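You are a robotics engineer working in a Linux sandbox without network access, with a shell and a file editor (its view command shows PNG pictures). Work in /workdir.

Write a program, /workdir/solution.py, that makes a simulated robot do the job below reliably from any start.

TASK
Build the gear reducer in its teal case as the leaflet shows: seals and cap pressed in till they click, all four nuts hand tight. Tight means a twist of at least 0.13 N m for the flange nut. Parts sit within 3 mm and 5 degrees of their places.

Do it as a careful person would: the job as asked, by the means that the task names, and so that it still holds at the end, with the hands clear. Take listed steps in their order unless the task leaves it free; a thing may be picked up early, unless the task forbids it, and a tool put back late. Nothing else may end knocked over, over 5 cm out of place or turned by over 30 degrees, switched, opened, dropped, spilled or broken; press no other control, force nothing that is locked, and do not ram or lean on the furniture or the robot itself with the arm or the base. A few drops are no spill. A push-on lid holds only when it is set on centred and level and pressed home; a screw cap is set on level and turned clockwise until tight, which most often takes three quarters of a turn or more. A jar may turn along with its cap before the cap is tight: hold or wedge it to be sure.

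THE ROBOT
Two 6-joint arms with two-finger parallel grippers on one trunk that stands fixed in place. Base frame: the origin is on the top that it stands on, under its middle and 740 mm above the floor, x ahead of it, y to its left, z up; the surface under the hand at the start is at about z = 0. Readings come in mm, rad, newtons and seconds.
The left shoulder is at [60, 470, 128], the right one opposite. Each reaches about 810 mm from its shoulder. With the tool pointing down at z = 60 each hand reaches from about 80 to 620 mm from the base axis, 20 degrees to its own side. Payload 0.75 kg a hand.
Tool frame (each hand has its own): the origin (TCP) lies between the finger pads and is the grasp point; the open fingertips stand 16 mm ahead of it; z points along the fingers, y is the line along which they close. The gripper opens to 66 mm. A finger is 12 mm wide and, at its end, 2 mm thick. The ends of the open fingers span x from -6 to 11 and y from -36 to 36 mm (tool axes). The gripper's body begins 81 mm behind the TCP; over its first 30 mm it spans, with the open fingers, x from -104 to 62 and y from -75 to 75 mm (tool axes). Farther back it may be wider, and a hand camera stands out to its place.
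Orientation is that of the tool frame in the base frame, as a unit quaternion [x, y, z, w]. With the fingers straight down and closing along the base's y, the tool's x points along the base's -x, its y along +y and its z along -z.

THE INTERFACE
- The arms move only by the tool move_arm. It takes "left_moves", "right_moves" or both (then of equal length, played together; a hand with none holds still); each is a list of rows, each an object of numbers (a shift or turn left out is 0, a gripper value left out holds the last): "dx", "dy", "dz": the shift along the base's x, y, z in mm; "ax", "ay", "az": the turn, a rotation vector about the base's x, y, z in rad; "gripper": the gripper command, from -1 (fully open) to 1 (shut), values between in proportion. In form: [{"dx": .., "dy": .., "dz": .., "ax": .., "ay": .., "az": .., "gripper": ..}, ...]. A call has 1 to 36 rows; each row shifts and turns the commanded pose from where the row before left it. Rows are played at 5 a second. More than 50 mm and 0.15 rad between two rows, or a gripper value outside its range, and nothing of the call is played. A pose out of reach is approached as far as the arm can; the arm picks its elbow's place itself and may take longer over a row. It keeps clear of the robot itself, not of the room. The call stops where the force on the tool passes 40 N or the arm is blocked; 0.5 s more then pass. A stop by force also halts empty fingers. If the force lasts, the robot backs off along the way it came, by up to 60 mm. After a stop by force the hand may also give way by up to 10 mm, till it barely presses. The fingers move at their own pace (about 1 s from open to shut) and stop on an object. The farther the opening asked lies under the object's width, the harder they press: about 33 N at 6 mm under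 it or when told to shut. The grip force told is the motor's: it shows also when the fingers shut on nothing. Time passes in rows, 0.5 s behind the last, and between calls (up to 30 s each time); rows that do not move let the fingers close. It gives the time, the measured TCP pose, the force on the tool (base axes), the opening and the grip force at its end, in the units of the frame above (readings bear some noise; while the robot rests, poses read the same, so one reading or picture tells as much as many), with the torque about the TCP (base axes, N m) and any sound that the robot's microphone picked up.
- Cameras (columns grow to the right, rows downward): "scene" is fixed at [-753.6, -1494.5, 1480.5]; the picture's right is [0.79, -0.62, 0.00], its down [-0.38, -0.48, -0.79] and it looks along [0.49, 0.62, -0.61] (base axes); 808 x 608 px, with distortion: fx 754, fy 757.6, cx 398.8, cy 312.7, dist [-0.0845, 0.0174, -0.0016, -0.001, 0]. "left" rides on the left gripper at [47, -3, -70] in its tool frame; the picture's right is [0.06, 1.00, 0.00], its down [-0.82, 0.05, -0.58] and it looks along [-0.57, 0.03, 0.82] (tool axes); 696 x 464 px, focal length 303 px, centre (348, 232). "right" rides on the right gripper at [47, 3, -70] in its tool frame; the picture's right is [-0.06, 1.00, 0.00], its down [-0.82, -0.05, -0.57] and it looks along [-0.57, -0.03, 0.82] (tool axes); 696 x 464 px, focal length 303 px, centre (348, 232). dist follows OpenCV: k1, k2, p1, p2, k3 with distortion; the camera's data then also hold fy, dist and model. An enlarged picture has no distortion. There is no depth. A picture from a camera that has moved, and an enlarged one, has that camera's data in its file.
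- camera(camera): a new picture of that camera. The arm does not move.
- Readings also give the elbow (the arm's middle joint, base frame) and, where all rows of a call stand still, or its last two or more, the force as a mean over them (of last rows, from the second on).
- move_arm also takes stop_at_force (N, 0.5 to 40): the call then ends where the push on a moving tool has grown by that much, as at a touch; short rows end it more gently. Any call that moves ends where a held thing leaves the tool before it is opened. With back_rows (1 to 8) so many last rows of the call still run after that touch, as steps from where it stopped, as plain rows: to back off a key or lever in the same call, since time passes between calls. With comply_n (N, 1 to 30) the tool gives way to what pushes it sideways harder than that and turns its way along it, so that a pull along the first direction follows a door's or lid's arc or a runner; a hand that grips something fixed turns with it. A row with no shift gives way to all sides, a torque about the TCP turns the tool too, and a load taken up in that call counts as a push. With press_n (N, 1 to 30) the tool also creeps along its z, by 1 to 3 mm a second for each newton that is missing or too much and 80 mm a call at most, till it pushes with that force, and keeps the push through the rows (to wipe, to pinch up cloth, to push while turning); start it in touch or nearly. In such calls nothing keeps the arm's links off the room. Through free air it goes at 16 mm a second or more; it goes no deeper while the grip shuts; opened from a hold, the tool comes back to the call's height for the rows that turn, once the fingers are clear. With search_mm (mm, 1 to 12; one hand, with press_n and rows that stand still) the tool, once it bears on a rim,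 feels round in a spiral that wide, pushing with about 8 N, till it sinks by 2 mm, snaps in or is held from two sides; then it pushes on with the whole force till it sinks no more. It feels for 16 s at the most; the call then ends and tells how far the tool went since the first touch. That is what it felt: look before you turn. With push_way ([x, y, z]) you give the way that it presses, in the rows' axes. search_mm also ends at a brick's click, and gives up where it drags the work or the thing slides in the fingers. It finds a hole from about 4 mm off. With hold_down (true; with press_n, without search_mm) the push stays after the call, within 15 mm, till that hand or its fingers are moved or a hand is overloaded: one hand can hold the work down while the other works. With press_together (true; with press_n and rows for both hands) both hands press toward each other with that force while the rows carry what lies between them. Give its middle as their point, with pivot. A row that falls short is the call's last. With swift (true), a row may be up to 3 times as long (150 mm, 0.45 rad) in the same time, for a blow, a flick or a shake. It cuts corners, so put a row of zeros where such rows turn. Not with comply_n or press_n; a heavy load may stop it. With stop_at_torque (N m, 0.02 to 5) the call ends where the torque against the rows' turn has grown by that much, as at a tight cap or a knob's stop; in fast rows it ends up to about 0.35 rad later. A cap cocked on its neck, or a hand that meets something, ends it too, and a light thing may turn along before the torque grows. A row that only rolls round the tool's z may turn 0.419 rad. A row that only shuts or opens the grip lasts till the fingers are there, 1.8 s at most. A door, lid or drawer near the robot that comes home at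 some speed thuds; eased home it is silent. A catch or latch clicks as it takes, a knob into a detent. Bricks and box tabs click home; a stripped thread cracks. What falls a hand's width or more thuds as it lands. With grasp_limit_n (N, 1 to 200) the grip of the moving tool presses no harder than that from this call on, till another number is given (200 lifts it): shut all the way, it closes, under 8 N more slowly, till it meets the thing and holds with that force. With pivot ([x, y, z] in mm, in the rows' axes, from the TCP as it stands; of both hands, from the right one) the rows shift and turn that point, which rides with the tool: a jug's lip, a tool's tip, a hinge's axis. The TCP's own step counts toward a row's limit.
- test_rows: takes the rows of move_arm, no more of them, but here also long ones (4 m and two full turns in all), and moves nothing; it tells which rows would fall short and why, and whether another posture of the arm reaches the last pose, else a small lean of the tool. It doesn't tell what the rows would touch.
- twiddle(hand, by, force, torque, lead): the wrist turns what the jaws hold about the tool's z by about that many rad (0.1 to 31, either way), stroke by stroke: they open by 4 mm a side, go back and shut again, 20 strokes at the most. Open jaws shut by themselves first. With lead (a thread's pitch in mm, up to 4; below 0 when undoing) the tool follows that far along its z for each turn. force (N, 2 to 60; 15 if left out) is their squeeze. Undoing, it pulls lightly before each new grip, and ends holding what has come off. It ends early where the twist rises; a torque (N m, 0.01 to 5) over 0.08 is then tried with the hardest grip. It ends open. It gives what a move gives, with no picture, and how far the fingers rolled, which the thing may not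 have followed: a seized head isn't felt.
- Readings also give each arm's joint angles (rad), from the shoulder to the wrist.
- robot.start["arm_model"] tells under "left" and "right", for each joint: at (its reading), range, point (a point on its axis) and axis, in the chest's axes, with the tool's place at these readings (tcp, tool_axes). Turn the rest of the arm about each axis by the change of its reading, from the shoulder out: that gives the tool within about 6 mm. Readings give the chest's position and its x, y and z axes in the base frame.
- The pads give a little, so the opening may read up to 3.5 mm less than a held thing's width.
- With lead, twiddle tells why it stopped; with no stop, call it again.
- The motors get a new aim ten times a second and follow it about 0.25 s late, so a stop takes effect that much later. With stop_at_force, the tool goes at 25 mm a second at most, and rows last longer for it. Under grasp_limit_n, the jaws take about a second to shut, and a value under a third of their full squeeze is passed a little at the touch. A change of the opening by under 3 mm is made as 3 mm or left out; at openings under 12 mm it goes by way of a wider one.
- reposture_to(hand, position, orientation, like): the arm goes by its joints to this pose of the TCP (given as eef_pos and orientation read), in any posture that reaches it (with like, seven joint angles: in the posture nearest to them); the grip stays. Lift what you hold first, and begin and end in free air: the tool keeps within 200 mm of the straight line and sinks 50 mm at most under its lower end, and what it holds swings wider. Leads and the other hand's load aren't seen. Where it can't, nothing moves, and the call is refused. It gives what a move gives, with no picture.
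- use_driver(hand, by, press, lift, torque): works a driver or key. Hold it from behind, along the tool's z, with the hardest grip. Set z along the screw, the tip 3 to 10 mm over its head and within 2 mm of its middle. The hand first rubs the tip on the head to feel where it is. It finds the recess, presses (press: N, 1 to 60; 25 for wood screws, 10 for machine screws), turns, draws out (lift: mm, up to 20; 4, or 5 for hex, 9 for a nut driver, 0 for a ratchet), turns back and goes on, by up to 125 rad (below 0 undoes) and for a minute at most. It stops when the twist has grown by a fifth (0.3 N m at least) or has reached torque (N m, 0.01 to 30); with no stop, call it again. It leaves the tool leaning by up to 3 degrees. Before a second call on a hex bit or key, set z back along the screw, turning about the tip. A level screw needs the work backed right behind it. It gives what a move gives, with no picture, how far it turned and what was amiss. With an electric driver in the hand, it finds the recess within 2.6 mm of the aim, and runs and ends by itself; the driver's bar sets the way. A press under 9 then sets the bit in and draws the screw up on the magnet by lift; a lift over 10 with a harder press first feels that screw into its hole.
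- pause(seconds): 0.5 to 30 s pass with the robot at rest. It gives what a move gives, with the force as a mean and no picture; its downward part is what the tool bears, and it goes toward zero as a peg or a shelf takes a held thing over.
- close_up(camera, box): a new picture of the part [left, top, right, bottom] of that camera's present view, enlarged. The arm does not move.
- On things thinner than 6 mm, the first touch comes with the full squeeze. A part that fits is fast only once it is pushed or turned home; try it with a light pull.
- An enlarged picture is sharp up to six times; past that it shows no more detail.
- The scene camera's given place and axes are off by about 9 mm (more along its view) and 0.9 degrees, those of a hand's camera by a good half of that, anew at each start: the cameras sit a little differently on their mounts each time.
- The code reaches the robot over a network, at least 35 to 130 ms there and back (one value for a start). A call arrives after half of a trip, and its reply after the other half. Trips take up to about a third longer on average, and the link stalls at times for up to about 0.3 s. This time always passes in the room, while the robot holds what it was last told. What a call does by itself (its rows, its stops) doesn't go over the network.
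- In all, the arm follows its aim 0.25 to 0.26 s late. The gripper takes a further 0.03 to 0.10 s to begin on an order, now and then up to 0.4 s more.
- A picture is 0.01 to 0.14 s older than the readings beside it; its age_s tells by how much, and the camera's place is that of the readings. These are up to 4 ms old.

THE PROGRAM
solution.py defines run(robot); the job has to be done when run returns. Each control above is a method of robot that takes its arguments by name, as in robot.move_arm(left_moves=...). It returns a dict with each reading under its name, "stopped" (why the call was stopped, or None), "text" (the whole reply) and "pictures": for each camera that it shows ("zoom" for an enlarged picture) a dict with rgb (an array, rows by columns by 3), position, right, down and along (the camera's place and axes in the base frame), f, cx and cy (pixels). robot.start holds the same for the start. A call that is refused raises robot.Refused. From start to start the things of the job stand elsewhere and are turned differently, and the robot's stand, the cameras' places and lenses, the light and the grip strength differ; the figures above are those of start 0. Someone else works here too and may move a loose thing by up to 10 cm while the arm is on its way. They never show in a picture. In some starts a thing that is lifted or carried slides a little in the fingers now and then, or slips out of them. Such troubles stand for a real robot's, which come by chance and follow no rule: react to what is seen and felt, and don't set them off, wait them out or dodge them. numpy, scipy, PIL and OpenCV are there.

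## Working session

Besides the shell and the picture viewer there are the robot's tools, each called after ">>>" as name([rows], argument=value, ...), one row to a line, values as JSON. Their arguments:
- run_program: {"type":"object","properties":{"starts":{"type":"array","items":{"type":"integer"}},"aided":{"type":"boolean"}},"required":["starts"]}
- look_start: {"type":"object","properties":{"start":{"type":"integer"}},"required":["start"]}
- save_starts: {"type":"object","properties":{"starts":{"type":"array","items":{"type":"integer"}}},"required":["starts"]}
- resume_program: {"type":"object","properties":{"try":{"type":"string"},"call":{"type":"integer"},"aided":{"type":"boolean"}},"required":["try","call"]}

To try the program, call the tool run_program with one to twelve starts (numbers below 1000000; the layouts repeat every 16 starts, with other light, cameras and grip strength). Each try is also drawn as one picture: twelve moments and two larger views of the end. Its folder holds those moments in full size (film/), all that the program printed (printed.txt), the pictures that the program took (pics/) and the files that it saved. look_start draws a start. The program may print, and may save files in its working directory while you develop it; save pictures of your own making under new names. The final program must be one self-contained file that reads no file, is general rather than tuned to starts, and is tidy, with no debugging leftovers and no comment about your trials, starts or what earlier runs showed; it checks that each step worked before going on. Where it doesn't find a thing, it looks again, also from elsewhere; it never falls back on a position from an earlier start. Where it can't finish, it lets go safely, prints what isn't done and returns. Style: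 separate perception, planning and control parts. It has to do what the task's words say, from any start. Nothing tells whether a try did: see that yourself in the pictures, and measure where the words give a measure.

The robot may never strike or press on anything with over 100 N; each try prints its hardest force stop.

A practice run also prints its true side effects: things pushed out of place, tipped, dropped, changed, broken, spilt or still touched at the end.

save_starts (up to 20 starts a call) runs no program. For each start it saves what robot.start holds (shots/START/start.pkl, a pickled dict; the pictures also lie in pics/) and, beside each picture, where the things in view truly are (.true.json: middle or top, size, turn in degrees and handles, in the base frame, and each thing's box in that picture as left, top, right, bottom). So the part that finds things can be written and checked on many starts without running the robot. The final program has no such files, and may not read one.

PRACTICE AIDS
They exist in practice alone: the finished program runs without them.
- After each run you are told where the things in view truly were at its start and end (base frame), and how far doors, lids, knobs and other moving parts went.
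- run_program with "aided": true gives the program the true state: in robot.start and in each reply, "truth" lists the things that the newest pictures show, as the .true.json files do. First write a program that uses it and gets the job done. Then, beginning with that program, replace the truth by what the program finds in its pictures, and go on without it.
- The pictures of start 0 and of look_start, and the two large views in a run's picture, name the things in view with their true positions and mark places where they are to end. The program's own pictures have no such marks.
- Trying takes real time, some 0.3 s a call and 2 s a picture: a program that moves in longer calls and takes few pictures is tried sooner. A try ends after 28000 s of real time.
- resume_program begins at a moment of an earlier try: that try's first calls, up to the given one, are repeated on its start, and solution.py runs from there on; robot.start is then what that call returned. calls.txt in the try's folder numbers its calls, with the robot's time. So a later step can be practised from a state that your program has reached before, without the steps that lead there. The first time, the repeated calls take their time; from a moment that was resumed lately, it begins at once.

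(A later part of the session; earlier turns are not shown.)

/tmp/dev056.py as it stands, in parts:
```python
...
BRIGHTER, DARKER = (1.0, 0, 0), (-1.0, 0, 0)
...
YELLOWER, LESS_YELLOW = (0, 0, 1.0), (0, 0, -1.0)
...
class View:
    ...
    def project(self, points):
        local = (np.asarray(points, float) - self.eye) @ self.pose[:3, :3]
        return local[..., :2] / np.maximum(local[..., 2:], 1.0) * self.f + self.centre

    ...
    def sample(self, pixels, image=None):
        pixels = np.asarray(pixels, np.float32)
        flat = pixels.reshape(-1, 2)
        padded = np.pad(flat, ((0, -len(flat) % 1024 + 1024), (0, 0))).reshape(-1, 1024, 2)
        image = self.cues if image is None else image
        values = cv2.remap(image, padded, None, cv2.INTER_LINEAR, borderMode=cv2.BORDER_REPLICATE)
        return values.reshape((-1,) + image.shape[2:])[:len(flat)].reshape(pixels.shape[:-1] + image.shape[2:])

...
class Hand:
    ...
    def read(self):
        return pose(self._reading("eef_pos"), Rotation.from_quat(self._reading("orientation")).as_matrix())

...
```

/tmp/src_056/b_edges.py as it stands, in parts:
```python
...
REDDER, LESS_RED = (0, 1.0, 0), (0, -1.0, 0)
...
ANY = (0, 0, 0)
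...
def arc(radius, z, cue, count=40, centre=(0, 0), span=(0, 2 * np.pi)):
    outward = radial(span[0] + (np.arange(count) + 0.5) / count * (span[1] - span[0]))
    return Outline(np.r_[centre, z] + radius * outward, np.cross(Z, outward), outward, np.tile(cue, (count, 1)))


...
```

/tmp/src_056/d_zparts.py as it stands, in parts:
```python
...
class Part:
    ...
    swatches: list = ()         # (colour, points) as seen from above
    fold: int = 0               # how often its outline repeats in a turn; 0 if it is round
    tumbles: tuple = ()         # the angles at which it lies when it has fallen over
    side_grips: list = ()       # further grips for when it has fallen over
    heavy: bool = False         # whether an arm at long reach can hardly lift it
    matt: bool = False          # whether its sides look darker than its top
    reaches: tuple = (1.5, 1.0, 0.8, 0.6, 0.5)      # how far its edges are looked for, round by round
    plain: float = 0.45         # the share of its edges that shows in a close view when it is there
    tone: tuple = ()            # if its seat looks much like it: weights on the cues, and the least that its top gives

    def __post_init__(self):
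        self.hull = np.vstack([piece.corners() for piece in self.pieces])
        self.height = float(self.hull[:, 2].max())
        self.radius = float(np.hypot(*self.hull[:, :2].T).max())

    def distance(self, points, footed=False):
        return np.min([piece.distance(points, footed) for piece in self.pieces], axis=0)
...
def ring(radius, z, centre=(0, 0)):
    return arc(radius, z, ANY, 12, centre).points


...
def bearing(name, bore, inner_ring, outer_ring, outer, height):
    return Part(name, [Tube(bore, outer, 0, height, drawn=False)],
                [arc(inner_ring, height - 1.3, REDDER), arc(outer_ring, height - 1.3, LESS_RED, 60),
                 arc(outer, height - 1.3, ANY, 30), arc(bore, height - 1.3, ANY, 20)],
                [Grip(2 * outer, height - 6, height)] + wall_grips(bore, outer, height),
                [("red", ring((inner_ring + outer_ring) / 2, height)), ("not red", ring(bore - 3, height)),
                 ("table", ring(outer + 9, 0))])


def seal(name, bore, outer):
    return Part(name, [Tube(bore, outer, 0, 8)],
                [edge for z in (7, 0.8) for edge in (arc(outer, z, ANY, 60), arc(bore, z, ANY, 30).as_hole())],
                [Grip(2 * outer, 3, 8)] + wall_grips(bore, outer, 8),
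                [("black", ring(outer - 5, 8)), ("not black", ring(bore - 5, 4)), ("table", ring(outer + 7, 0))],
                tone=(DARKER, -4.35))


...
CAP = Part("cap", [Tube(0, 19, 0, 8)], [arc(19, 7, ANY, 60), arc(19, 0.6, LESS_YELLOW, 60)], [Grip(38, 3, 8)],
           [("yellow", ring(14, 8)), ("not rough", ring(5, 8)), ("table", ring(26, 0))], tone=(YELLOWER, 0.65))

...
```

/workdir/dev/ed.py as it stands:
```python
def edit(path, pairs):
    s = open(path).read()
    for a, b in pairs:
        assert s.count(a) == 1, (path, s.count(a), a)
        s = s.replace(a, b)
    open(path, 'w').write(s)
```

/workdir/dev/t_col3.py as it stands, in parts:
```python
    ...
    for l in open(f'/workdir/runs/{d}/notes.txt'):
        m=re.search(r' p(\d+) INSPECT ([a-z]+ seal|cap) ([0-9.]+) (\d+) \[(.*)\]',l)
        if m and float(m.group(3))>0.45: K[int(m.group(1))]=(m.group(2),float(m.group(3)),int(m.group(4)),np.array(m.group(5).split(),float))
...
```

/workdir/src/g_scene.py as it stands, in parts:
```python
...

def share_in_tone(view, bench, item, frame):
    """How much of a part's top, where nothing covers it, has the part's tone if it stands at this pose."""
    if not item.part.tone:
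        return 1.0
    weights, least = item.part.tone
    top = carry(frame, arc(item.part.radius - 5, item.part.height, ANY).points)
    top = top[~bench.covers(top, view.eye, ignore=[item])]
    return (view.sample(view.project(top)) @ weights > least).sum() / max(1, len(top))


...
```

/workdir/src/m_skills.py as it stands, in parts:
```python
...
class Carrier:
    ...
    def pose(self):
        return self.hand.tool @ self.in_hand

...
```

```bash
cd /workdir; cat src/m_skills.py
```

```text
# ======================================================================================
# CONTROL: carrying parts
# ======================================================================================

# Where a part is tried, one after the other, when it does not enter its seat.
PECKS = np.vstack([np.zeros((3, 3)), (0.5 + 0.1 * np.arange(15))[:, None] * radial(2.4 * np.arange(15))])
# By how much the opening that is asked exceeds the gasket's width, pinch after pinch. Any less may buckle it.
LIGHT_PINCHES = (0.3,) * 15 + (0.2,) * 10 + (0.1,) * 15


def around(points, margin):
    return np.vstack([points + margin * way for way in (X, -X, Y, -Y)])


def case_offset(view, bench):
    """The small motion that takes the case to where it appears from the arm's present posture."""
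    fit = measure_assembly(view, bench)
    note("case seen", round(fit.share, 2), fit.matched, deg(difference(fit.pose, bench.case.pose)))
    return fit.pose @ inverse(bench.case.pose) if fit.share > 0.35 and fit.matched > 60 else np.eye(4)


class Carrier:
    """A hand that takes one part to a seat."""

    def __init__(self, cell, bench, hold):
        self.bench, self.hold = bench, hold
        self.item, self.part, self.seat, self.grip = hold.item, hold.item.part, hold.seat, hold.grip
        self.hand = cell.take(hold.side)
        self.grasp, self.spin = hold.grasp, hold.set_down - hold.taken
        self.in_hand, self.holding = inverse(self.grasp), False
        self.astray = not bench.on_table(self.item)
        self.target, self.offset, self.aside = None, np.eye(4), np.zeros(3)

    @property
    def pose(self):
        return self.hand.tool @ self.in_hand

    @property
    def pads(self):
        """The point of the part that lies between the fingertips."""
        return carry(self.grasp, FINGERTIPS)

    # ---- picking up

    @property
    def at_part(self):
        return self.item.pose @ self.grasp

    def _over(self, height):
        """The tool's pose with its fingertips so far from touching the part."""
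        return raised(self.at_part, (self.part.height - self.grip.low if self.item.upright else 18) + height)

    def _lookout(self, height):
        """The lowest pose from this height up at which the wide open hand is clear of everything."""
        clearance = self.bench.clearance([self.item])
        for higher in range(0, 100, 4):
            tool = within_reach(self.hand.arm, self._over(height + higher), 5 if height + higher < 30 else 14)
            if clearance(carry(tool, hand_points(WIDEST))) > 3:
                break
        return tool

    def _sight(self, reach):
        view = self.hand.look(around(self.item.hull, reach + 4))
        if self.astray:
            fit = measure_on_case(view, self.part, self.bench.uncovered(self.item), self.item.pose, 0)
        else:
            fit = measure_on_table(view, self.item, reach)
        note("sight", self.part.name, round(fit.share, 2), deg(difference(fit.pose, self.item.pose)))
        if fit.share < self.part.plain:
            raise Missing(f"the {self.part.name} is not where it was")
        if self.part in (PINION, LAYSHAFT):
            teeth_turned = heading((inverse(self.item.pose) @ fit.pose)[:3, 0])
            self.grasp, self.spin = pose(axes=turn(-teeth_turned * Z)) @ self.grasp, self.spin + teeth_turned
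        self.item.pose = fit.pose

    def approach(self):
        """Goes over the part and measures it. Tells whether it stands as the plan took it to."""
        self.hand.travel(self._lookout(35), CLEAR_LEVEL, opening=WIDEST)
        self.hand.grip(WIDEST)
        planned = self.at_part
        self._sight(9)
        change = difference(self.at_part, planned)
        return length(change[:3]) < 8 and length(change[3:]) < rad(6)

    def _straddle(self):
        """Brings the open fingers round the part."""
        hand, grip = self.hand, self.grip
        for _ in range(4):
            if hand.move(self._lookout(14), pace=20):
                raise Trouble(f"the {hand.side} arm does not get to the {self.part.name}")
            hand.grip(WIDEST)
            self._sight(3)
            hand.grip(grip.width + 2 * grip.room)
            hand.move(self._over(5), pace=10)
            hand.settle(self._over(5), sideways=1.5, upward=2.5)
            if hand.descend(self.at_part):
                return
            note("STALLED", deg(difference(hand.tool, self.at_part)))
        raise Missing(f"the fingers do not get round the {self.part.name}")

    def _pinch_lightly(self):
        """The fingers never stop quite where they are told, so they close anew until they just hold."""
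        for margin in LIGHT_PINCHES:
            self.hand.grip(self.grip.width + 6.5)
            self.hand.grip(self.grip.width + margin)
            note("pinch", margin, self.hand.opening, self.hand.squeeze)
            if self.hand.squeeze > 1.1 and self.hand.opening < self.grip.width + 0.3:
                return
        raise Slipped("the gasket is not between the fingers")

    def pick(self):
        hand = self.hand
        self._straddle()
        note("at grasp", deg(difference(hand.tool, self.at_part)))
        if self.part is GASKET:
            self._pinch_lightly()
        else:
            hand.grip(0)
        note("gripped", hand.opening, self.grip.width)
        self.in_hand = inverse(hand.tool) @ self.item.pose
        self.in_hand[1, 3] += (carry(inverse(self.grasp), self.pads) - carry(self.in_hand, self.pads))[1]
        self.holding = True
        self.check_grip()
        hand.rise(max(30.0, self.seat.pose[2, 3] + self.seat.entry + 15 - self.item.place[2]) if self.bench.on_case(self.item) else 30.0)

    @property
    def has_part(self):
        return self.holding and -5 < self.hand.opening - self.grip.width < 3

    def check_grip(self):
        if not self.has_part:
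            raise Slipped(f"the {self.part.name} is not between the fingers")

    def measure(self):
        """Measures the part in the fingers."""
        self.check_grip()
        view = self.hand.look(around(carry(self.pose, self.part.hull), 7))
        fit = measure_in_hand(view, self.part, self.pose, self.part is GASKET or self.astray or self.hold.slant[1] != 0)
        note("in hand", round(fit.share, 2), fit.matched, deg(difference(inverse(view.tool) @ fit.pose, self.in_hand)), deg(difference(inverse(view.tool) @ fit.pose, inverse(self.grasp))))
        moved = np.linalg.norm(carry(fit.pose - self.pose, self.part.hull), axis=1).max()
        if fit.share > (0.35 if moved < 3 else 0.52):
            self.in_hand = inverse(view.tool) @ fit.pose
        elif self.part is GASKET and fit.share < 0.35:
            raise Slipped("the gasket is not between the fingers")

    # ---- setting down

    def _measure_case(self):
        if self.bench.on_case(Item(self.part, self.target)):
            view = self.hand.look()
            if self.part is not GASKET:
                view.hide(carry(self.pose, self.part.hull))
            self.offset = case_offset(view, self.bench)

    def _goal(self, height):
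        return shifted(self.offset @ self.target, height * Z + self.aside) @ inverse(self.in_hand)

    @property
    def release(self):
        """The height at which the fingers have to let go. It is greater if they hold the part lower than planned."""
        lower = (self.pads - carry(inverse(self.in_hand), FINGERTIPS))[2]
        return self.seat.release + (max(0.0, lower) if self.seat.release > 0 else 0.0)

    def _lower(self, height, pace, push):
        """Lowers the part to a height. Tells whether it got there without more than this push."""
        self.hand.lower(self._goal(height), self.in_hand[:3, 3], pace, push)
        note("   low %.1f" % height, self.aside[:2], deg(difference(self.pose, self.offset @ self.target)), self.hand.force, round(self.hand.push, 1))
        return self.height < height + 2 and self.hand.push < push

    def _go(self, height, **options):
        """Moves the part to a height above its seat."""
        self.hand.move(self._goal(height), point=self.in_hand[:3, 3], **options)
        note("   go %.1f" % height, self.aside[:2], deg(difference(self.pose, self.offset @ self.target)), self.hand.force)

    @property
    def height(self):
        return (self.pose - self.offset @ self.target)[2, 3]

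    @property
    def off_centre(self):
        """How far sideways the part's worst point is from where it is to go."""
        ends = self.part.hull[self.part.hull[:, 2] < 1] if self.seat.keyed else np.zeros((1, 3))
        return np.linalg.norm((carry(self.pose, ends) - carry(self.offset @ self.target, ends))[:, :2], axis=1).max()

    def bring(self, target, entry):
        """Carries the part to just above the height at which it meets its seat."""
        hand = self.hand
        self.target, self.offset, self.aside = target, np.eye(4), np.zeros(3)
        self.measure()
        hang = max((tool[2, 3] - carry(tool @ self.in_hand, self.part.hull)[:, 2].min() for tool in (hand.tool, self._goal(0))))
        hand.travel(within_reach(hand.arm, self._goal(entry + 60)), CLEAR_LEVEL - TIP + hang,
                    pace=20 if self.part.radius > 30 else 35)
        for height, pace in ((entry + 16, 12), (entry + 9, 8)):
            self.measure()
            self._measure_case()
            self._go(height, pace=pace)

    def _slide_in(self, start):
        """Lowers the part from a height, lightly at each rim, until it is in or catches. Tells whether it is in."""
        for rim in (rim for rim in self.seat.rims if rim < start):
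            if self.height > rim + 6.5:
                self._lower(rim + 4, pace=5, push=12)
            if not self._lower(max(rim - 3.5, self.release), pace=2.5, push=5) and self.height > rim - 4.5:
                break
        else:
            if self.height > self.release + 1.2:
                self._lower(self.release, pace=4, push=9)
        return self.height < self.release + np.clip(self.seat.rims[-1] - 1.6 - self.release, 1.5, 3.5)

    def _feel_in(self):
        """Slides the part in. Where it catches, it is lifted a little and tried at another place and turn."""
        seat, target = self.seat, self.target
        start, turns = seat.entry + 4, 0
        for attempt, self.aside in enumerate(PECKS):
            self.target = spun(target, seat.twists[turns % len(seat.twists)])
            if attempt or self.height > start + 2:
                self._go(start, pace=5, touch=start < seat.entry)
            if attempt:
                self.measure()
            if attempt % 6 == 5:
                self._measure_case()
            if self._slide_in(start):
                note("ENTERED", attempt)
                return
            caught = min((rim for rim in seat.rims if rim > self.height - 3), default=seat.entry)
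            start = 4 + (seat.entry if caught > seat.entry - 10 else caught)
            turns += caught < seat.rims[-1] + 10
        raise Trouble(f"the {self.part.name} does not enter its place")

    def _centre(self):
        """Sets the part at the height of its release again and again until it stands well centred there."""
        for attempt in range(14):
            if attempt:
                self._go(self.release + 10, pace=5)
            self._go(self.release + 5, pace=4)
            if self.height > self.release + 2.5:
                self._go(self.release + 0.5, pace=3, touch=True)
            self.measure()
            note("centre", attempt, self.off_centre, self.height)
            if self.off_centre < 0.8 + 0.05 * attempt and self.height < self.release + 2.5 + 0.15 * attempt:
                return
        raise Trouble(f"the {self.part.name} does not come to stand over its place")

    def insert(self):
        seat = self.seat
        self.bring(spun(seat.pose, self.spin), seat.entry)
        if seat.by_eye:
            self._centre()
        elif seat.rims:
            self._feel_in()
        else:
            self._lower(seat.release, pace=3, push=5)

    def let_go(self):
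        """Opens as far as there is room and lifts the fingers clear. The part is then taken to be at its target."""
        hand, grip = self.hand, self.grip
        clearance = self.bench.clearance([self.item])
        fitting = (gap for gap in np.arange(grip.ease, 2, -1) if clearance(carry(hand.tool, hand_points(grip.width + 2 * gap))) > 1)
        opening = grip.width + 2 * next(fitting, 2.0)
        for _ in range(4):
            if hand.grip(opening) > grip.width + 1.5:
                break
            note("WEDGED", hand.opening)
            hand.rise(3)
        self.holding, self.item.pose = False, self.target
        self.withdraw()
        if grip.aside:
            self._strip()

    def _strip(self):
        """A ring that has stayed on the finger in its bore is taken down again, and the finger is opened against its seat."""
        for _ in range(3):
            view = self.hand.look(around(carry(self.pose, self.part.hull), 7))
            clinging = measure_clinging(view, self.part, self.pose)
            if clinging is None:
                return
            self.in_hand = inverse(view.tool) @ clinging
            self._go(self.seat.entry + 6, pace=8)
            self._lower(self.release, pace=3, push=8)
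            self.hand.grip(self.hand.opening + 5)
            self.withdraw()

    def withdraw(self):
        self.hand.rise(max(30.0, self.item.hull[:, 2].max() + 30 - self.hand.aim[2, 3],
                           self.bench.on_case(self.item) * (STUD_TOP + 25 - self.hand.aim[2, 3])))

    def leave(self):
        """Goes up and away after the part has been lost."""
        self.holding = False
        self.hand.grip(max(self.hand.opening, self.grip.width) + 6)
        self.hand.rise(max(20.0, CLEAR_LEVEL - self.hand.aim[2, 3]))

    def put_back(self):
        """Lifts the part out of wherever it is and sets it down where it came from."""
        self.hand.rise(max(10.0, STUD_TOP + 25 - self.pose[2, 3]))
        try:
            self.bring(self.item.pose, 0)
        except Trouble:
            self.check_grip()
            self.target, self.offset = raised(self.pose, -self.pose[2, 3]), np.eye(4)
        self._lower(0, pace=3, push=5)
        self.let_go()


# ======================================================================================
# CONTROL: checking, pressing and tightening
# ======================================================================================


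def inspect(cell, bench, item, highest, least=0.0):
    """Where a part that should be at a place truly is, or None if that much of its edges does not show from any side."""
    for swing in (0.0, 0.9, -0.9):
        hand = cell.view_of(carry(item.pose, item.part.height * Z), swing)
        offset = case_offset(hand.look(), bench)
        view = hand.look(around(item.hull, 12))
        fit = measure_on_case(view, item.part, bench.uncovered(item), offset @ item.pose, highest)
        note("INSPECT", item.part.name, round(fit.share, 2), fit.matched, deg(difference(fit.pose, offset @ item.pose)))
        note(tell(item.part))
        if fit.share > max(least, item.part.plain) and fit.matched > 24 and share_in_tone(view, bench, item, fit.pose) > 0.8:
            return inverse(offset) @ fit.pose
    return None


def press(cell, bench, item, spans, force, avoid=None):
    """Presses on a part with both fingertips. Gives the pose in which it did."""
    plan = plan_press(bench, cell.arms, item, spans, avoid)
    if plan is None:
        raise Trouble(f"no hand gets at the {item.part.name} to press it")
    side, goal, span = plan
    hand, clicks = cell.take(side), cell.link.clicks
    hand.travel(within_reach(hand.arm, raised(goal, 60)), CLEAR_LEVEL, opening=WIDEST)
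    goal = case_offset(hand.look(), bench) @ goal
    hand.move(raised(goal, 26), pace=15, opening=span)
    hand.move(raised(goal, 18), pace=8)
    hand.move(raised(goal, -2), pace=4, touch=True)
    note("touched", side, span, deg(difference(hand.tool, goal)), hand.force)
    hand.bear_down(force, clicks)
    hand.move(raised(goal, 25), raised(goal, 60), pace=12)
    return goal


def find_key(cell, shaft):
    """Looks round the hollow shaft for its key, and turns the shaft's frame to it."""
    hand = cell.take("right")
    inward = heading(hand.arm.shoulder - shaft.place)

    def look_from(direction):
        facing = inward + np.clip(wrap(direction - inward), -2.7, 2.7) + np.pi
        stand = within_reach(hand.arm, pose(shaft.place + (shaft.part.height + 35) * Z, tool_axes(facing)))
        hand.travel(stand, stand[2, 3], opening=WIDEST)
        score, frame = measure_key(hand.look(around(carry(shaft.pose, [10 * Z, 75 * Z]), 22)), shaft.pose)
        note("key", round(score, 3), round(np.degrees(heading(frame[:3, 0])) + 90, 1))
        return score, frame

    for swing in rad([0, 80, 150, 40, -40, -80, -150, -115, 115]):
        score, frame = look_from(inward + swing)
        if score > 0.14:
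            score, again = look_from(heading(frame[:3, 0]))
            change = heading((inverse(frame) @ again)[:3, 0])
            if score > 0.15 and abs(change) < rad(5):
                shaft.pose = spun(frame, change / 2)
                return
    raise Trouble("the hollow shaft's key is not seen")


class Fastener:
    """A hand that runs a nut down its stud, stroke by stroke, and tightens it."""
    PITCH, FLAT, OPEN = 1.5, np.pi / 3, 30.0
    TIGHT = 0.25

    def __init__(self, cell, bench, nut, travel):
        self.grip, self.height = replace(NUT.grips[0], low=5.5), travel
        plan = plan_strokes(cell.arms, nut.place + travel * Z)
        if plan is None:
            raise Hopeless("no hand can turn a nut on one of the studs")
        side, self.lean, self.half = plan
        self.hand, self.foot = cell.take(side), nut.place
        self.outward = heading(self.foot - self.hand.arm.shoulder)
        self.flats = heading(nut.pose[:3, 0]) + self.grip.facings[0]
        self.hand.travel(within_reach(self.hand.arm, raised(self._at(self.outward), 55)), CLEAR_LEVEL, opening=WIDEST)
        self.foot = carry(case_offset(self.hand.look(), bench), self.foot)
        self.idle = 0.0             # the twist read while the nut turns freely
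        self.turned = 0.0
        note("strokes", side, np.degrees([self.lean, self.half]))

    @property
    def facing(self):
        return self.outward + wrap(heading(self.hand.tool[:3, 1]) - np.pi / 2 - self.outward)

    def _at(self, facing, lower=0.0):
        return pose(self.foot + (self.height - lower) * Z) @ grasp_pose(self.grip, facing, self.lean)

    def _arc(self, start, end, lower=0.0):
        count = int(abs(end - start) / 0.13) + 1
        return [self._at(start + (end - start) * share, lower * share) for share in np.arange(1, count + 1) / count]

    def _stroke_start(self):
        """The facing farthest anticlockwise at which the pads lie on two flats."""
        return self.flats + self.FLAT * np.floor((self.outward + self.half + 0.2 - self.flats) / self.FLAT)

    def _take_hold(self):
        """Swings the open fingers back round the nut and closes them on its flats."""
        hand = self.hand
        start, lower = self._stroke_start(), 0.0
        hand.move(*self._arc(self.facing, start))
        for _ in range(5):
            hand.settle(self._at(start, lower), sideways=1.5, tries=5)
            width = hand.grip(0)
            if 14 < width < 19.3:
                return start
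            note("nut width", width, hand.above(self._at(start)))
            hand.grip(self.OPEN)
            lower += -1.5 if width > 19 else 2.5
            hand.move(self._at(start, lower - 3), self._at(start, lower), pace=4)
        raise Trouble("the fingers find no nut on the stud")

    def _twist(self):
        """Turns the gripped nut on in small steps. Tells whether it stands a tight nut's twist."""
        start = self.facing
        for angle in start - 0.04 * np.arange(1, 12):
            self.hand.move(self._at(angle), touch=True)
            note("   twist", round(start - angle, 2), round(start - self.facing, 3), self.hand.torque, self.idle, self.hand.opening)
            if self.hand.torque[2] - self.idle > self.TIGHT:
                self.hand.move(self._at(self.facing), touch=True)
                return True
        return False

    def _stroke(self, start):
        """Turns the gripped nut on. Tells whether it has stopped and stands a tight nut's twist."""
        end = self.outward - self.half
        lower = self.PITCH * (start - end) / (2 * np.pi) + (2.0 if self.turned < 4 else 0)
        if self.hand.move(*self._arc(start, end, lower), touch=True, stop_at_torque=self.TIGHT):
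            return self._twist()
        self.idle = self.hand.torque[2]
        return False

    def run(self):
        """Turns the nut until it is tight, and tries that once more with a new grip. Tells whether it got so."""
        hand, tight = self.hand, 0
        hand.move(raised(self._at(self._stroke_start()), 16), pace=20, opening=self.OPEN)
        hand.move(self._at(self._stroke_start()), pace=6)
        try:
            while tight < 2 and self.turned < 55:
                start = self._take_hold()
                try:
                    tight = tight + 1 if (self._twist() if tight else self._stroke(start)) else 0
                except Slipped:
                    tight = 0
                self.flats, swept = self.facing, max(0.3, start - self.facing)
                self.height = max(0.0, self.height - self.PITCH * swept / (2 * np.pi))
                self.turned += swept
                note("turned %.1f" % self.turned, hand.tool[:3, 3] - self.foot, round(self.height, 1), hand.opening, hand.force, hand.torque, tight)
                hand.grip(self.OPEN)
            return tight == 2
        finally:
            hand.grip(self.OPEN)
            hand.rise(45)
```

```bash
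cd /workdir; grep -n "REDDER" src/b_edges.py src/a_geometry.py | head -3
python - <<'E'
exec(open('/workdir/dev/ed.py').read())
edit('/workdir/src/d_zparts.py',[('''                 ("table", ring(outer + 9, 0))])
''','''                 ("table", ring(outer + 9, 0))], tone=(REDDER, 0.2))
''')])
edit('/workdir/src/g_scene.py',[('arc(item.part.radius - 5, item.part.height, ANY).points','arc(item.part.radius - 5, item.part.height - 1, ANY).points')])
E
sed -i 's/(\[a-z\]+ seal|cap)/([a-z]+ seal|cap|[a-z]+ bearing)/' dev/t_col3.py
sed -i 's/\[:22\]/[:36]/' dev/t_col3.py
dev/b.sh; cat dev/lib.py | head -20; timeout 550 python dev/t_col3.py $(cd runs; ls -d 056_* 051_*)
```

```text
src/b_edges.py:9:REDDER, LESS_RED = (0, 1.0, 0), (0, -1.0, 0)
3026 solution.py
import sys,pickle,time,glob,json; sys.path.insert(0,'/workdir/dev')
for f in sorted(glob.glob('/workdir/src/*.py')): exec(compile(open(f).read(),f,'exec'))
from mont import mont
np.set_printoptions(precision=2,suppress=True,linewidth=200)
def draw(v,shape,F,col=(0,255,255),im=None,k=1):
    if im is None: im=cv2.resize(v.rgb[...,::-1],None,fx=k,fy=k,interpolation=cv2.INTER_CUBIC)
    for u in v.project(seen_outline(v,shape,F).points): cv2.circle(im,tuple((((u+.5)*k-.5)*16).astype(int)),14,col,-1,cv2.LINE_AA,4)
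    return im
def oldview(e):
    h=e['hand']; r=e['r']
    return View(e['pic'],h,pose(r[h+'_eef_pos'],Rotation.from_quat(r[h+'_orientation']).as_matrix()),r[h+'_gripper_width'])
def deg(d): return np.r_[d[:3],np.degrees(d[3:])]
def note(*a): print(*a)
def load_views(d,sel=None):
    out=[]
    with open(f'/workdir/runs/{d}/views.pkl','rb') as f:
        while True:
            try: e=pickle.load(f)
            except EOFError: break
            if sel and not sel(e): continue
(np.float64(0.0), '056_start1021', 277, 'small bearing', 0.53, 59)
(np.float64(0.0), '056_start1021', 279, 'small bearing', 0.54, 61)
(np.float64(0.0), '056_start1021', 283, 'small bearing', 0.54, 61)
(np.float64(0.0), '056_start1021', 287, 'small bearing', 0.56, 63)
(np.float64(0.0), '056_start1021', 291, 'small bearing', 0.51, 58)
(np.float64(0.0), '056_start1021', 295, 'small bearing', 0.52, 59)
(np.float64(0.0), '056_start1021', 328, 'small bearing', 0.58, 66)
(np.float64(0.0), '056_start1021', 330, 'small bearing', 0.52, 59)
(np.float64(0.82), '056_start1016', 184, 'large bearing', 0.77, 99)
(np.float64(0.85), '051_start1010', 218, 'large bearing', 0.77, 98)
(np.float64(0.86), '056_start1018', 202, 'large bearing', 0.77, 97)
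(np.float64(0.87), '056_start1022', 207, 'large bearing', 0.76, 96)
(np.float64(0.89), '056_start1021', 237, 'large bearing', 0.71, 91)
(np.float64(0.91), '056_start1017', 204, 'large bearing', 0.7, 89)
(np.float64(0.91), '056_start1019', 157, 'large bearing', 0.7, 90)
(np.float64(0.91), '056_start1024', 157, 'large bearing', 0.67, 85)
(np.float64(0.92), '051_start1014', 162, 'large bearing', 0.71, 91)
(np.float64(0.94), '051_start1008', 161, 'large bearing', 0.74, 90)
(np.float64(0.94), '051_start1008', 182, 'small bearing', 0.77, 87)
(np.float64(0.94), '051_start1015', 184, 'large bearing', 0.76, 96)
(np.float64(0.94), '056_start1018', 232, 'small seal', 0.8, 84)
(np.float64(0.94), '056_start1027', 156, 'large bearing', 0.71, 91)
(np.float64(0.97), '051_start1009', 178, 'small bearing', 0.76, 84)
(np.float64(0.97), '051_start1010', 239, 'small bearing', 0.67, 76)
(np.float64(0.97), '051_start1011', 185, 'large bearing', 0.79, 99)
(np.float64(0.97), '051_start1011', 232, 'small bearing', 0.77, 86)
(np.float64(0.97), '051_start1011', 241, 'small seal', 0.82, 72)
(np.float64(0.97), '051_start1013', 168, 'large bearing', 0.75, 90)
(np.float64(0.97), '051_start1013', 192, 'small bearing', 0.66, 76)
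(np.float64(0.97), '051_start1013', 201, 'small seal', 0.71, 84)
(np.float64(0.97), '051_start1014', 212, 'small bearing', 0.71, 79)
(np.float64(0.97), '056_start1017', 225, 'small bearing', 0.7, 81)
(np.float64(0.97), '056_start1018', 223, 'small bearing', 0.71, 82)
(np.float64(0.97), '056_start1020', 181, 'large bearing', 0.71, 87)
(np.float64(0.97), '056_start1023', 198, 'large bearing', 0.72, 87)
(np.float64(0.97), '056_start1023', 232, 'small seal', 0.81, 80)
232
```

```bash
cd /workdir; python - <<'E'
exec(open('/workdir/dev/ed.py').read())
edit('/workdir/src/d_zparts.py',[('tone=(REDDER, 0.2))','tone=(REDDER, 0.2, 0.5))'),('tone=(DARKER, -4.35))','tone=(DARKER, -4.35, 0.8))'),('tone=(YELLOWER, 0.65))','tone=(YELLOWER, 0.65, 0.8))'),
('    tone: tuple = ()            # if its seat looks much like it: weights on the cues, and the least that its top gives','    tone: tuple = ()            # if its seat looks like it: weights on the cues, the least they give, on what share of its top')])
edit('/workdir/src/g_scene.py',[('''def share_in_tone(view, bench, item, frame):
    """How much of a part's top, where nothing covers it, has the part's tone if it stands at this pose."""
    if not item.part.tone:
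        return 1.0
    weights, least = item.part.tone
''','''def shows_tone(view, bench, item, frame):
    """Whether a part's top, where nothing covers it, has the part's tone if it stands at this pose."""
    if not item.part.tone:
        return True
    weights, least, share = item.part.tone
'''),('''    return (view.sample(view.project(top)) @ weights > least).sum() / max(1, len(top))''','''    return (view.sample(view.project(top)) @ weights > least).sum() > share * len(top)''')])
edit('/workdir/src/m_skills.py',[('share_in_tone(view, bench, item, fit.pose) > 0.8:','shows_tone(view, bench, item, fit.pose):')])
E
dev/b.sh; cat src/n_job.py
```

```text
3026 solution.py

# ======================================================================================
# CONTROL: the leaflet's steps
# ======================================================================================

ATTEMPTS = 8
MESHING = tuple(np.array([0, 0.5, 0.25, -0.25]) * 2 * np.pi / PINION.fold)
KEYING = tuple(rad([0, 0, 3, -3, 6, -6]))
NUT_TRAVEL = 9.0                # how far a nut's thread takes it down


@dataclass
class Step:
    """A part and its seat, which is given in the case's frame."""
    name: str
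    part: Part
    seat: Seat
    slack: float                # how far above its seat the part may seem to stand when it is home
    spans: tuple = ()           # the openings at which the fingertips can press on it
    clicks: bool = False

    @property
    def forces(self):
        """How hard the part may be pressed, go after go. A nut gets as many goes."""
        return (35, 35, 35) if self.clicks else (14, 20, 28) if self.spans or self.part is NUT else ()

    def has_entered(self, miss):
        """Whether a part that is so far off its place can be pressed or screwed home from there."""
        if self.part is NUT:
            return length(miss[:2]) < 2.2 and miss[2] < self.seat.entry - 3
        return length(miss[:2]) < 4 + 10 * length(miss[3:5])

    def is_home(self, miss):
        if self.part is GASKET:
            return length(miss[:2]) < 2.2 and miss[2] < self.slack
        return length(miss[:2]) < 2.2 and miss[2] < self.slack and length(miss[3:5]) < rad(4.2)


def at(y, z, x=0.0):
    return pose([x, y, z])


STEPS = [
    Step("large bearing in the case", LARGE_BEARING, Seat(at(OUTPUT, 17), (6.9,), 3), 2.8, (36,)),
    Step("layshaft's bearing in the case", SMALL_BEARING, Seat(at(LAY, 17), (6.9,), 3), 2.8, (24, 16)),
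    Step("pinion's bearing in the case", SMALL_BEARING, Seat(at(INPUT, 17), (6.9,), 3), 2.8, (24, 16)),
    Step("hollow shaft", HOLLOW_SHAFT, Seat(at(OUTPUT, 18), (11,)), 5.5),
    Step("wheel", WHEEL, Seat(at(OUTPUT, 32), (74, 19), keyed=True, hosts=(HOLLOW_SHAFT,), twists=KEYING), 8),
    Step("sleeve", SLEEVE, Seat(at(OUTPUT, 58), (48,), 2), 4),
    Step("layshaft", LAYSHAFT, Seat(at(LAY, 18), (13, 10), twists=MESHING), 4),
    Step("input pinion", PINION, Seat(at(INPUT, 18), (16, 10), twists=MESHING), 4.5),
    Step("gasket", GASKET, Seat(at(0, 67.5), release=37.5, keyed=True, by_eye=True), 25),
    Step("cover", COVER, Seat(at(0, 69.5), (33.5, 5.5), keyed=True, hosts=(LAYSHAFT, PINION, GASKET)), 3),
    Step("large bearing in the cover", LARGE_BEARING, Seat(at(OUTPUT, 75.5), (30.5,), 12.7, hosts=(COVER,)), 3, (36,)),
    Step("layshaft's bearing in the cover", SMALL_BEARING, Seat(at(LAY, 75.5), (17,), 13.5, hosts=(COVER,)), 2.8, (22,)),
    Step("pinion's bearing in the cover", SMALL_BEARING, Seat(at(INPUT, 75.5), (46.5,), 13.5, hosts=(COVER,)), 2.8, (22,)),
    Step("small seal", SMALL_SEAL, Seat(at(INPUT, 86.5), (35.5,), 3, hosts=(COVER,)), 5.5, (24,), clicks=True),
    Step("cap", CAP, Seat(at(LAY, 86.5), release=3.5, hosts=(COVER,), by_eye=True), 5.5, (16,), clicks=True),
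    Step("large seal", LARGE_SEAL, Seat(at(OUTPUT, 87.5), (18.5,), 2, hosts=(COVER,)), 5.5, (35,), clicks=True),
    *(Step(f"nut {number}", NUT, Seat(at(y, 84.8, x), (18.2,), NUT_TRAVEL, hosts=(COVER,)), 2.6)
      for number, (x, y) in enumerate(STUDS, 1)),
]


class Job:
    """Works through the steps, checks each one and mends what went wrong."""

    def __init__(self, robot):
        self.cell, self.bench = Cell(robot), None
        self.todo, self.surveys = list(STEPS), 0
        self.misses = []            # places at which a close look did not find what a survey had shown

    def _take_stock(self, views):
        take_stock(views, self.bench, [step.part for step in self.todo], [arm.shoulder for arm in self.cell.arms.values()])
        self.surveys += 1
        note("STOCK", [(item.part.name, item.place.round().tolist(), np.round(getattr(item, "why", 0), 2).tolist()) for item in self.bench.loose])

    def look_round(self):
        views = self.cell.look_round()
        robot = [Item(MAST, pose([-10, 0, 0]))] + [Item(PEDESTAL, pose(arm.shoulder * (1, 1, 0))) for arm in self.cell.arms.values()]
        self.bench = Bench(self.cell.case, robot)
        self._take_stock(views)

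    def _search(self, step):
        """Looks at the whole bench anew. If a part for the step is short there and stands on its seat, gives that."""
        bench, views = self.bench, self.cell.sweep_again(self.surveys)
        self._take_stock(views)
        doubted = [item for item in bench.loose if item.part is step.part and any(length(item.place - place) < 10 for place in self.misses)]
        bench.loose = [item for item in bench.loose if item not in doubted]
        if sum(item.part is step.part for item in bench.loose) < sum(other.part is step.part for other in self.todo):
            item = Item(step.part, bench.case.pose @ step.seat.pose)
            if inspect(self.cell, bench, item, step.seat.entry) is not None:
                return item
            self._track_down(step.part, views + self.cell.look_round_case())
        bench.loose += [item for item in doubted if not any(other.part is item.part and length(other.place - item.place) < 20 for other in bench.loose)]
        return None

    def _track_down(self, part, views):
        """Looks for a part that has fallen into or on the case, or else on any other thing."""
        for middle in [carry(self.bench.case.pose, CASE_MIDDLE), *grid((170, 490), (-440, -150, 140, 430), 20)]:
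            for stray in find_strays(views, self.bench, part, middle)[:2]:
                seen = inspect(self.cell, self.bench, stray, 0, least=0.66)
                if seen is not None and not self.bench.knows(Item(part, seen)):
                    self.bench.loose.append(Item(part, seen))
                    note("STRAY", (seen[:3, 3] - self.bench.case.place).round(), round(np.degrees(lean_of(seen))))
                    return

    def _seat(self, step):
        """A step's seat in the base frame."""
        frame = self.bench.case.pose @ step.seat.pose
        if step.part is WHEEL:
            shaft = self.bench.fitted_one(HOLLOW_SHAFT)
            find_key(self.cell, shaft)
            frame[:3, :3] = shaft.pose[:3, :3]
        hosts = tuple(item for item in self.bench.fitted if item.part in step.seat.hosts)
        return replace(step.seat, pose=frame, hosts=hosts)

    def _reach_for(self, part, seat):
        """A hand that stands over a part of this kind and has a way to move it."""
        items = [item for item in self.bench.loose if item.part is part]
        items = [item for item in items if not self.bench.on_table(item)] or items
        for _ in range(3):
            hold = plan_move(self.bench, self.cell.arms, items, seat)
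            if hold is None:
                raise Missing(f"no {part.name} is within reach")
            note("PLAN", part.name, hold.item.place, hold.side, hold.grip.toll, np.degrees([*hold.slant, hold.taken, hold.set_down]), round(hold.merit), hold.seat is seat)
            carrier, items = Carrier(self.cell, self.bench, hold), [hold.item]
            try:
                if carrier.approach():
                    break
            except Missing:
                self.misses.append(hold.item.place)
                raise
        return carrier

    def _move_part(self, carrier):
        """Carries out one move. A part that does not go in is put back."""
        carrier.pick()
        try:
            carrier.insert()
        except Slipped:
            raise
        except Trouble:
            carrier.put_back()
            raise
        carrier.let_go()

    def _fetch(self, step):
        """Brings a step's part to its seat, by way of the table if no hand can do it in one move."""
        seat = self._seat(step)
        for _ in range(3):
            carrier = self._reach_for(step.part, seat)
            try:
                self._move_part(carrier)
            except Slipped as slip:
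                self.bench.loose.remove(carrier.item)
                lost_at = carrier.pose
                carrier.leave()
                if length((lost_at - seat.pose)[:2, 3]) > 15:
                    raise Missing(str(slip)) from slip
                return Item(step.part, seat.pose.copy())
            if carrier.seat is seat:
                self.bench.loose.remove(carrier.item)
                return carrier.item
        raise Trouble(f"the {step.part.name} does not get to its place")

    def _secure(self, step, item, clicks):
        """Presses or screws a part home as far as it needs that. Gives whether it is home, and where it was last seen."""
        pressed, tight, seen = None, False, None
        for force in (*step.forces, None):
            if step.clicks and self.cell.link.clicks > clicks:
                return True, seen
            seen = inspect(self.cell, self.bench, item, step.seat.entry)
            if seen is None:
                break
            miss = difference(seen, item.pose)
            if step.is_home(miss) and (tight if step.part is NUT else not step.clicks or force is None):
                return True, seen
            if force is None or not step.has_entered(miss):
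                break
            if step.part is NUT:
                item.pose[:3, :3] = turn(heading(seen[:3, 0]) * Z)
                tight = Fastener(self.cell, self.bench, item, float(np.clip(miss[2], 0, NUT_TRAVEL))).run()
            else:
                pressed = press(self.cell, self.bench, item, step.spans, force, pressed)
        return False, seen

    def do(self, step):
        """Goes at a step until its part is seen to be home."""
        bench, clicks = self.bench, self.cell.link.clicks
        placed, lost = None, False
        for _ in range(ATTEMPTS):
            try:
                if placed is None:
                    placed, lost = self._search(step) if lost else None, False
                    placed = placed or self._fetch(step)
                    bench.fitted.append(placed)
                home, seen = self._secure(step, placed, clicks)
                if home:
                    return
                bench.fitted.remove(placed)
                placed = None
                if seen is None:
                    raise Missing(f"the {step.part.name} is not in its place")
                bench.loose.append(Item(step.part, seen))
            except Trouble as trouble:
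                print(f"{step.name}: {trouble}")
                note("TROUBLE", repr(trouble))
                lost |= isinstance(trouble, Missing)
        raise Hopeless(f"the {step.part.name} could not be fitted")

    def build(self):
        if self.bench is None:
            self.look_round()
        while self.todo:
            note(begin(self))
            self.do(self.todo[0])
            del self.todo[0]

    def stand_clear(self):
        for hand in (self.cell.active, *self.cell.hands.values()):
            try:
                self.cell.park(hand)
            except Trouble as trouble:
                print(trouble)


def run(robot):
    job = Job(robot)
    try:
        job.build()
    except (Trouble, Hopeless) as reason:
        print(f"Stopped: {reason}. Not done: {', '.join(step.name for step in job.todo)}.")
    else:
        print("The gear reducer is built.")
    job.stand_clear()
```

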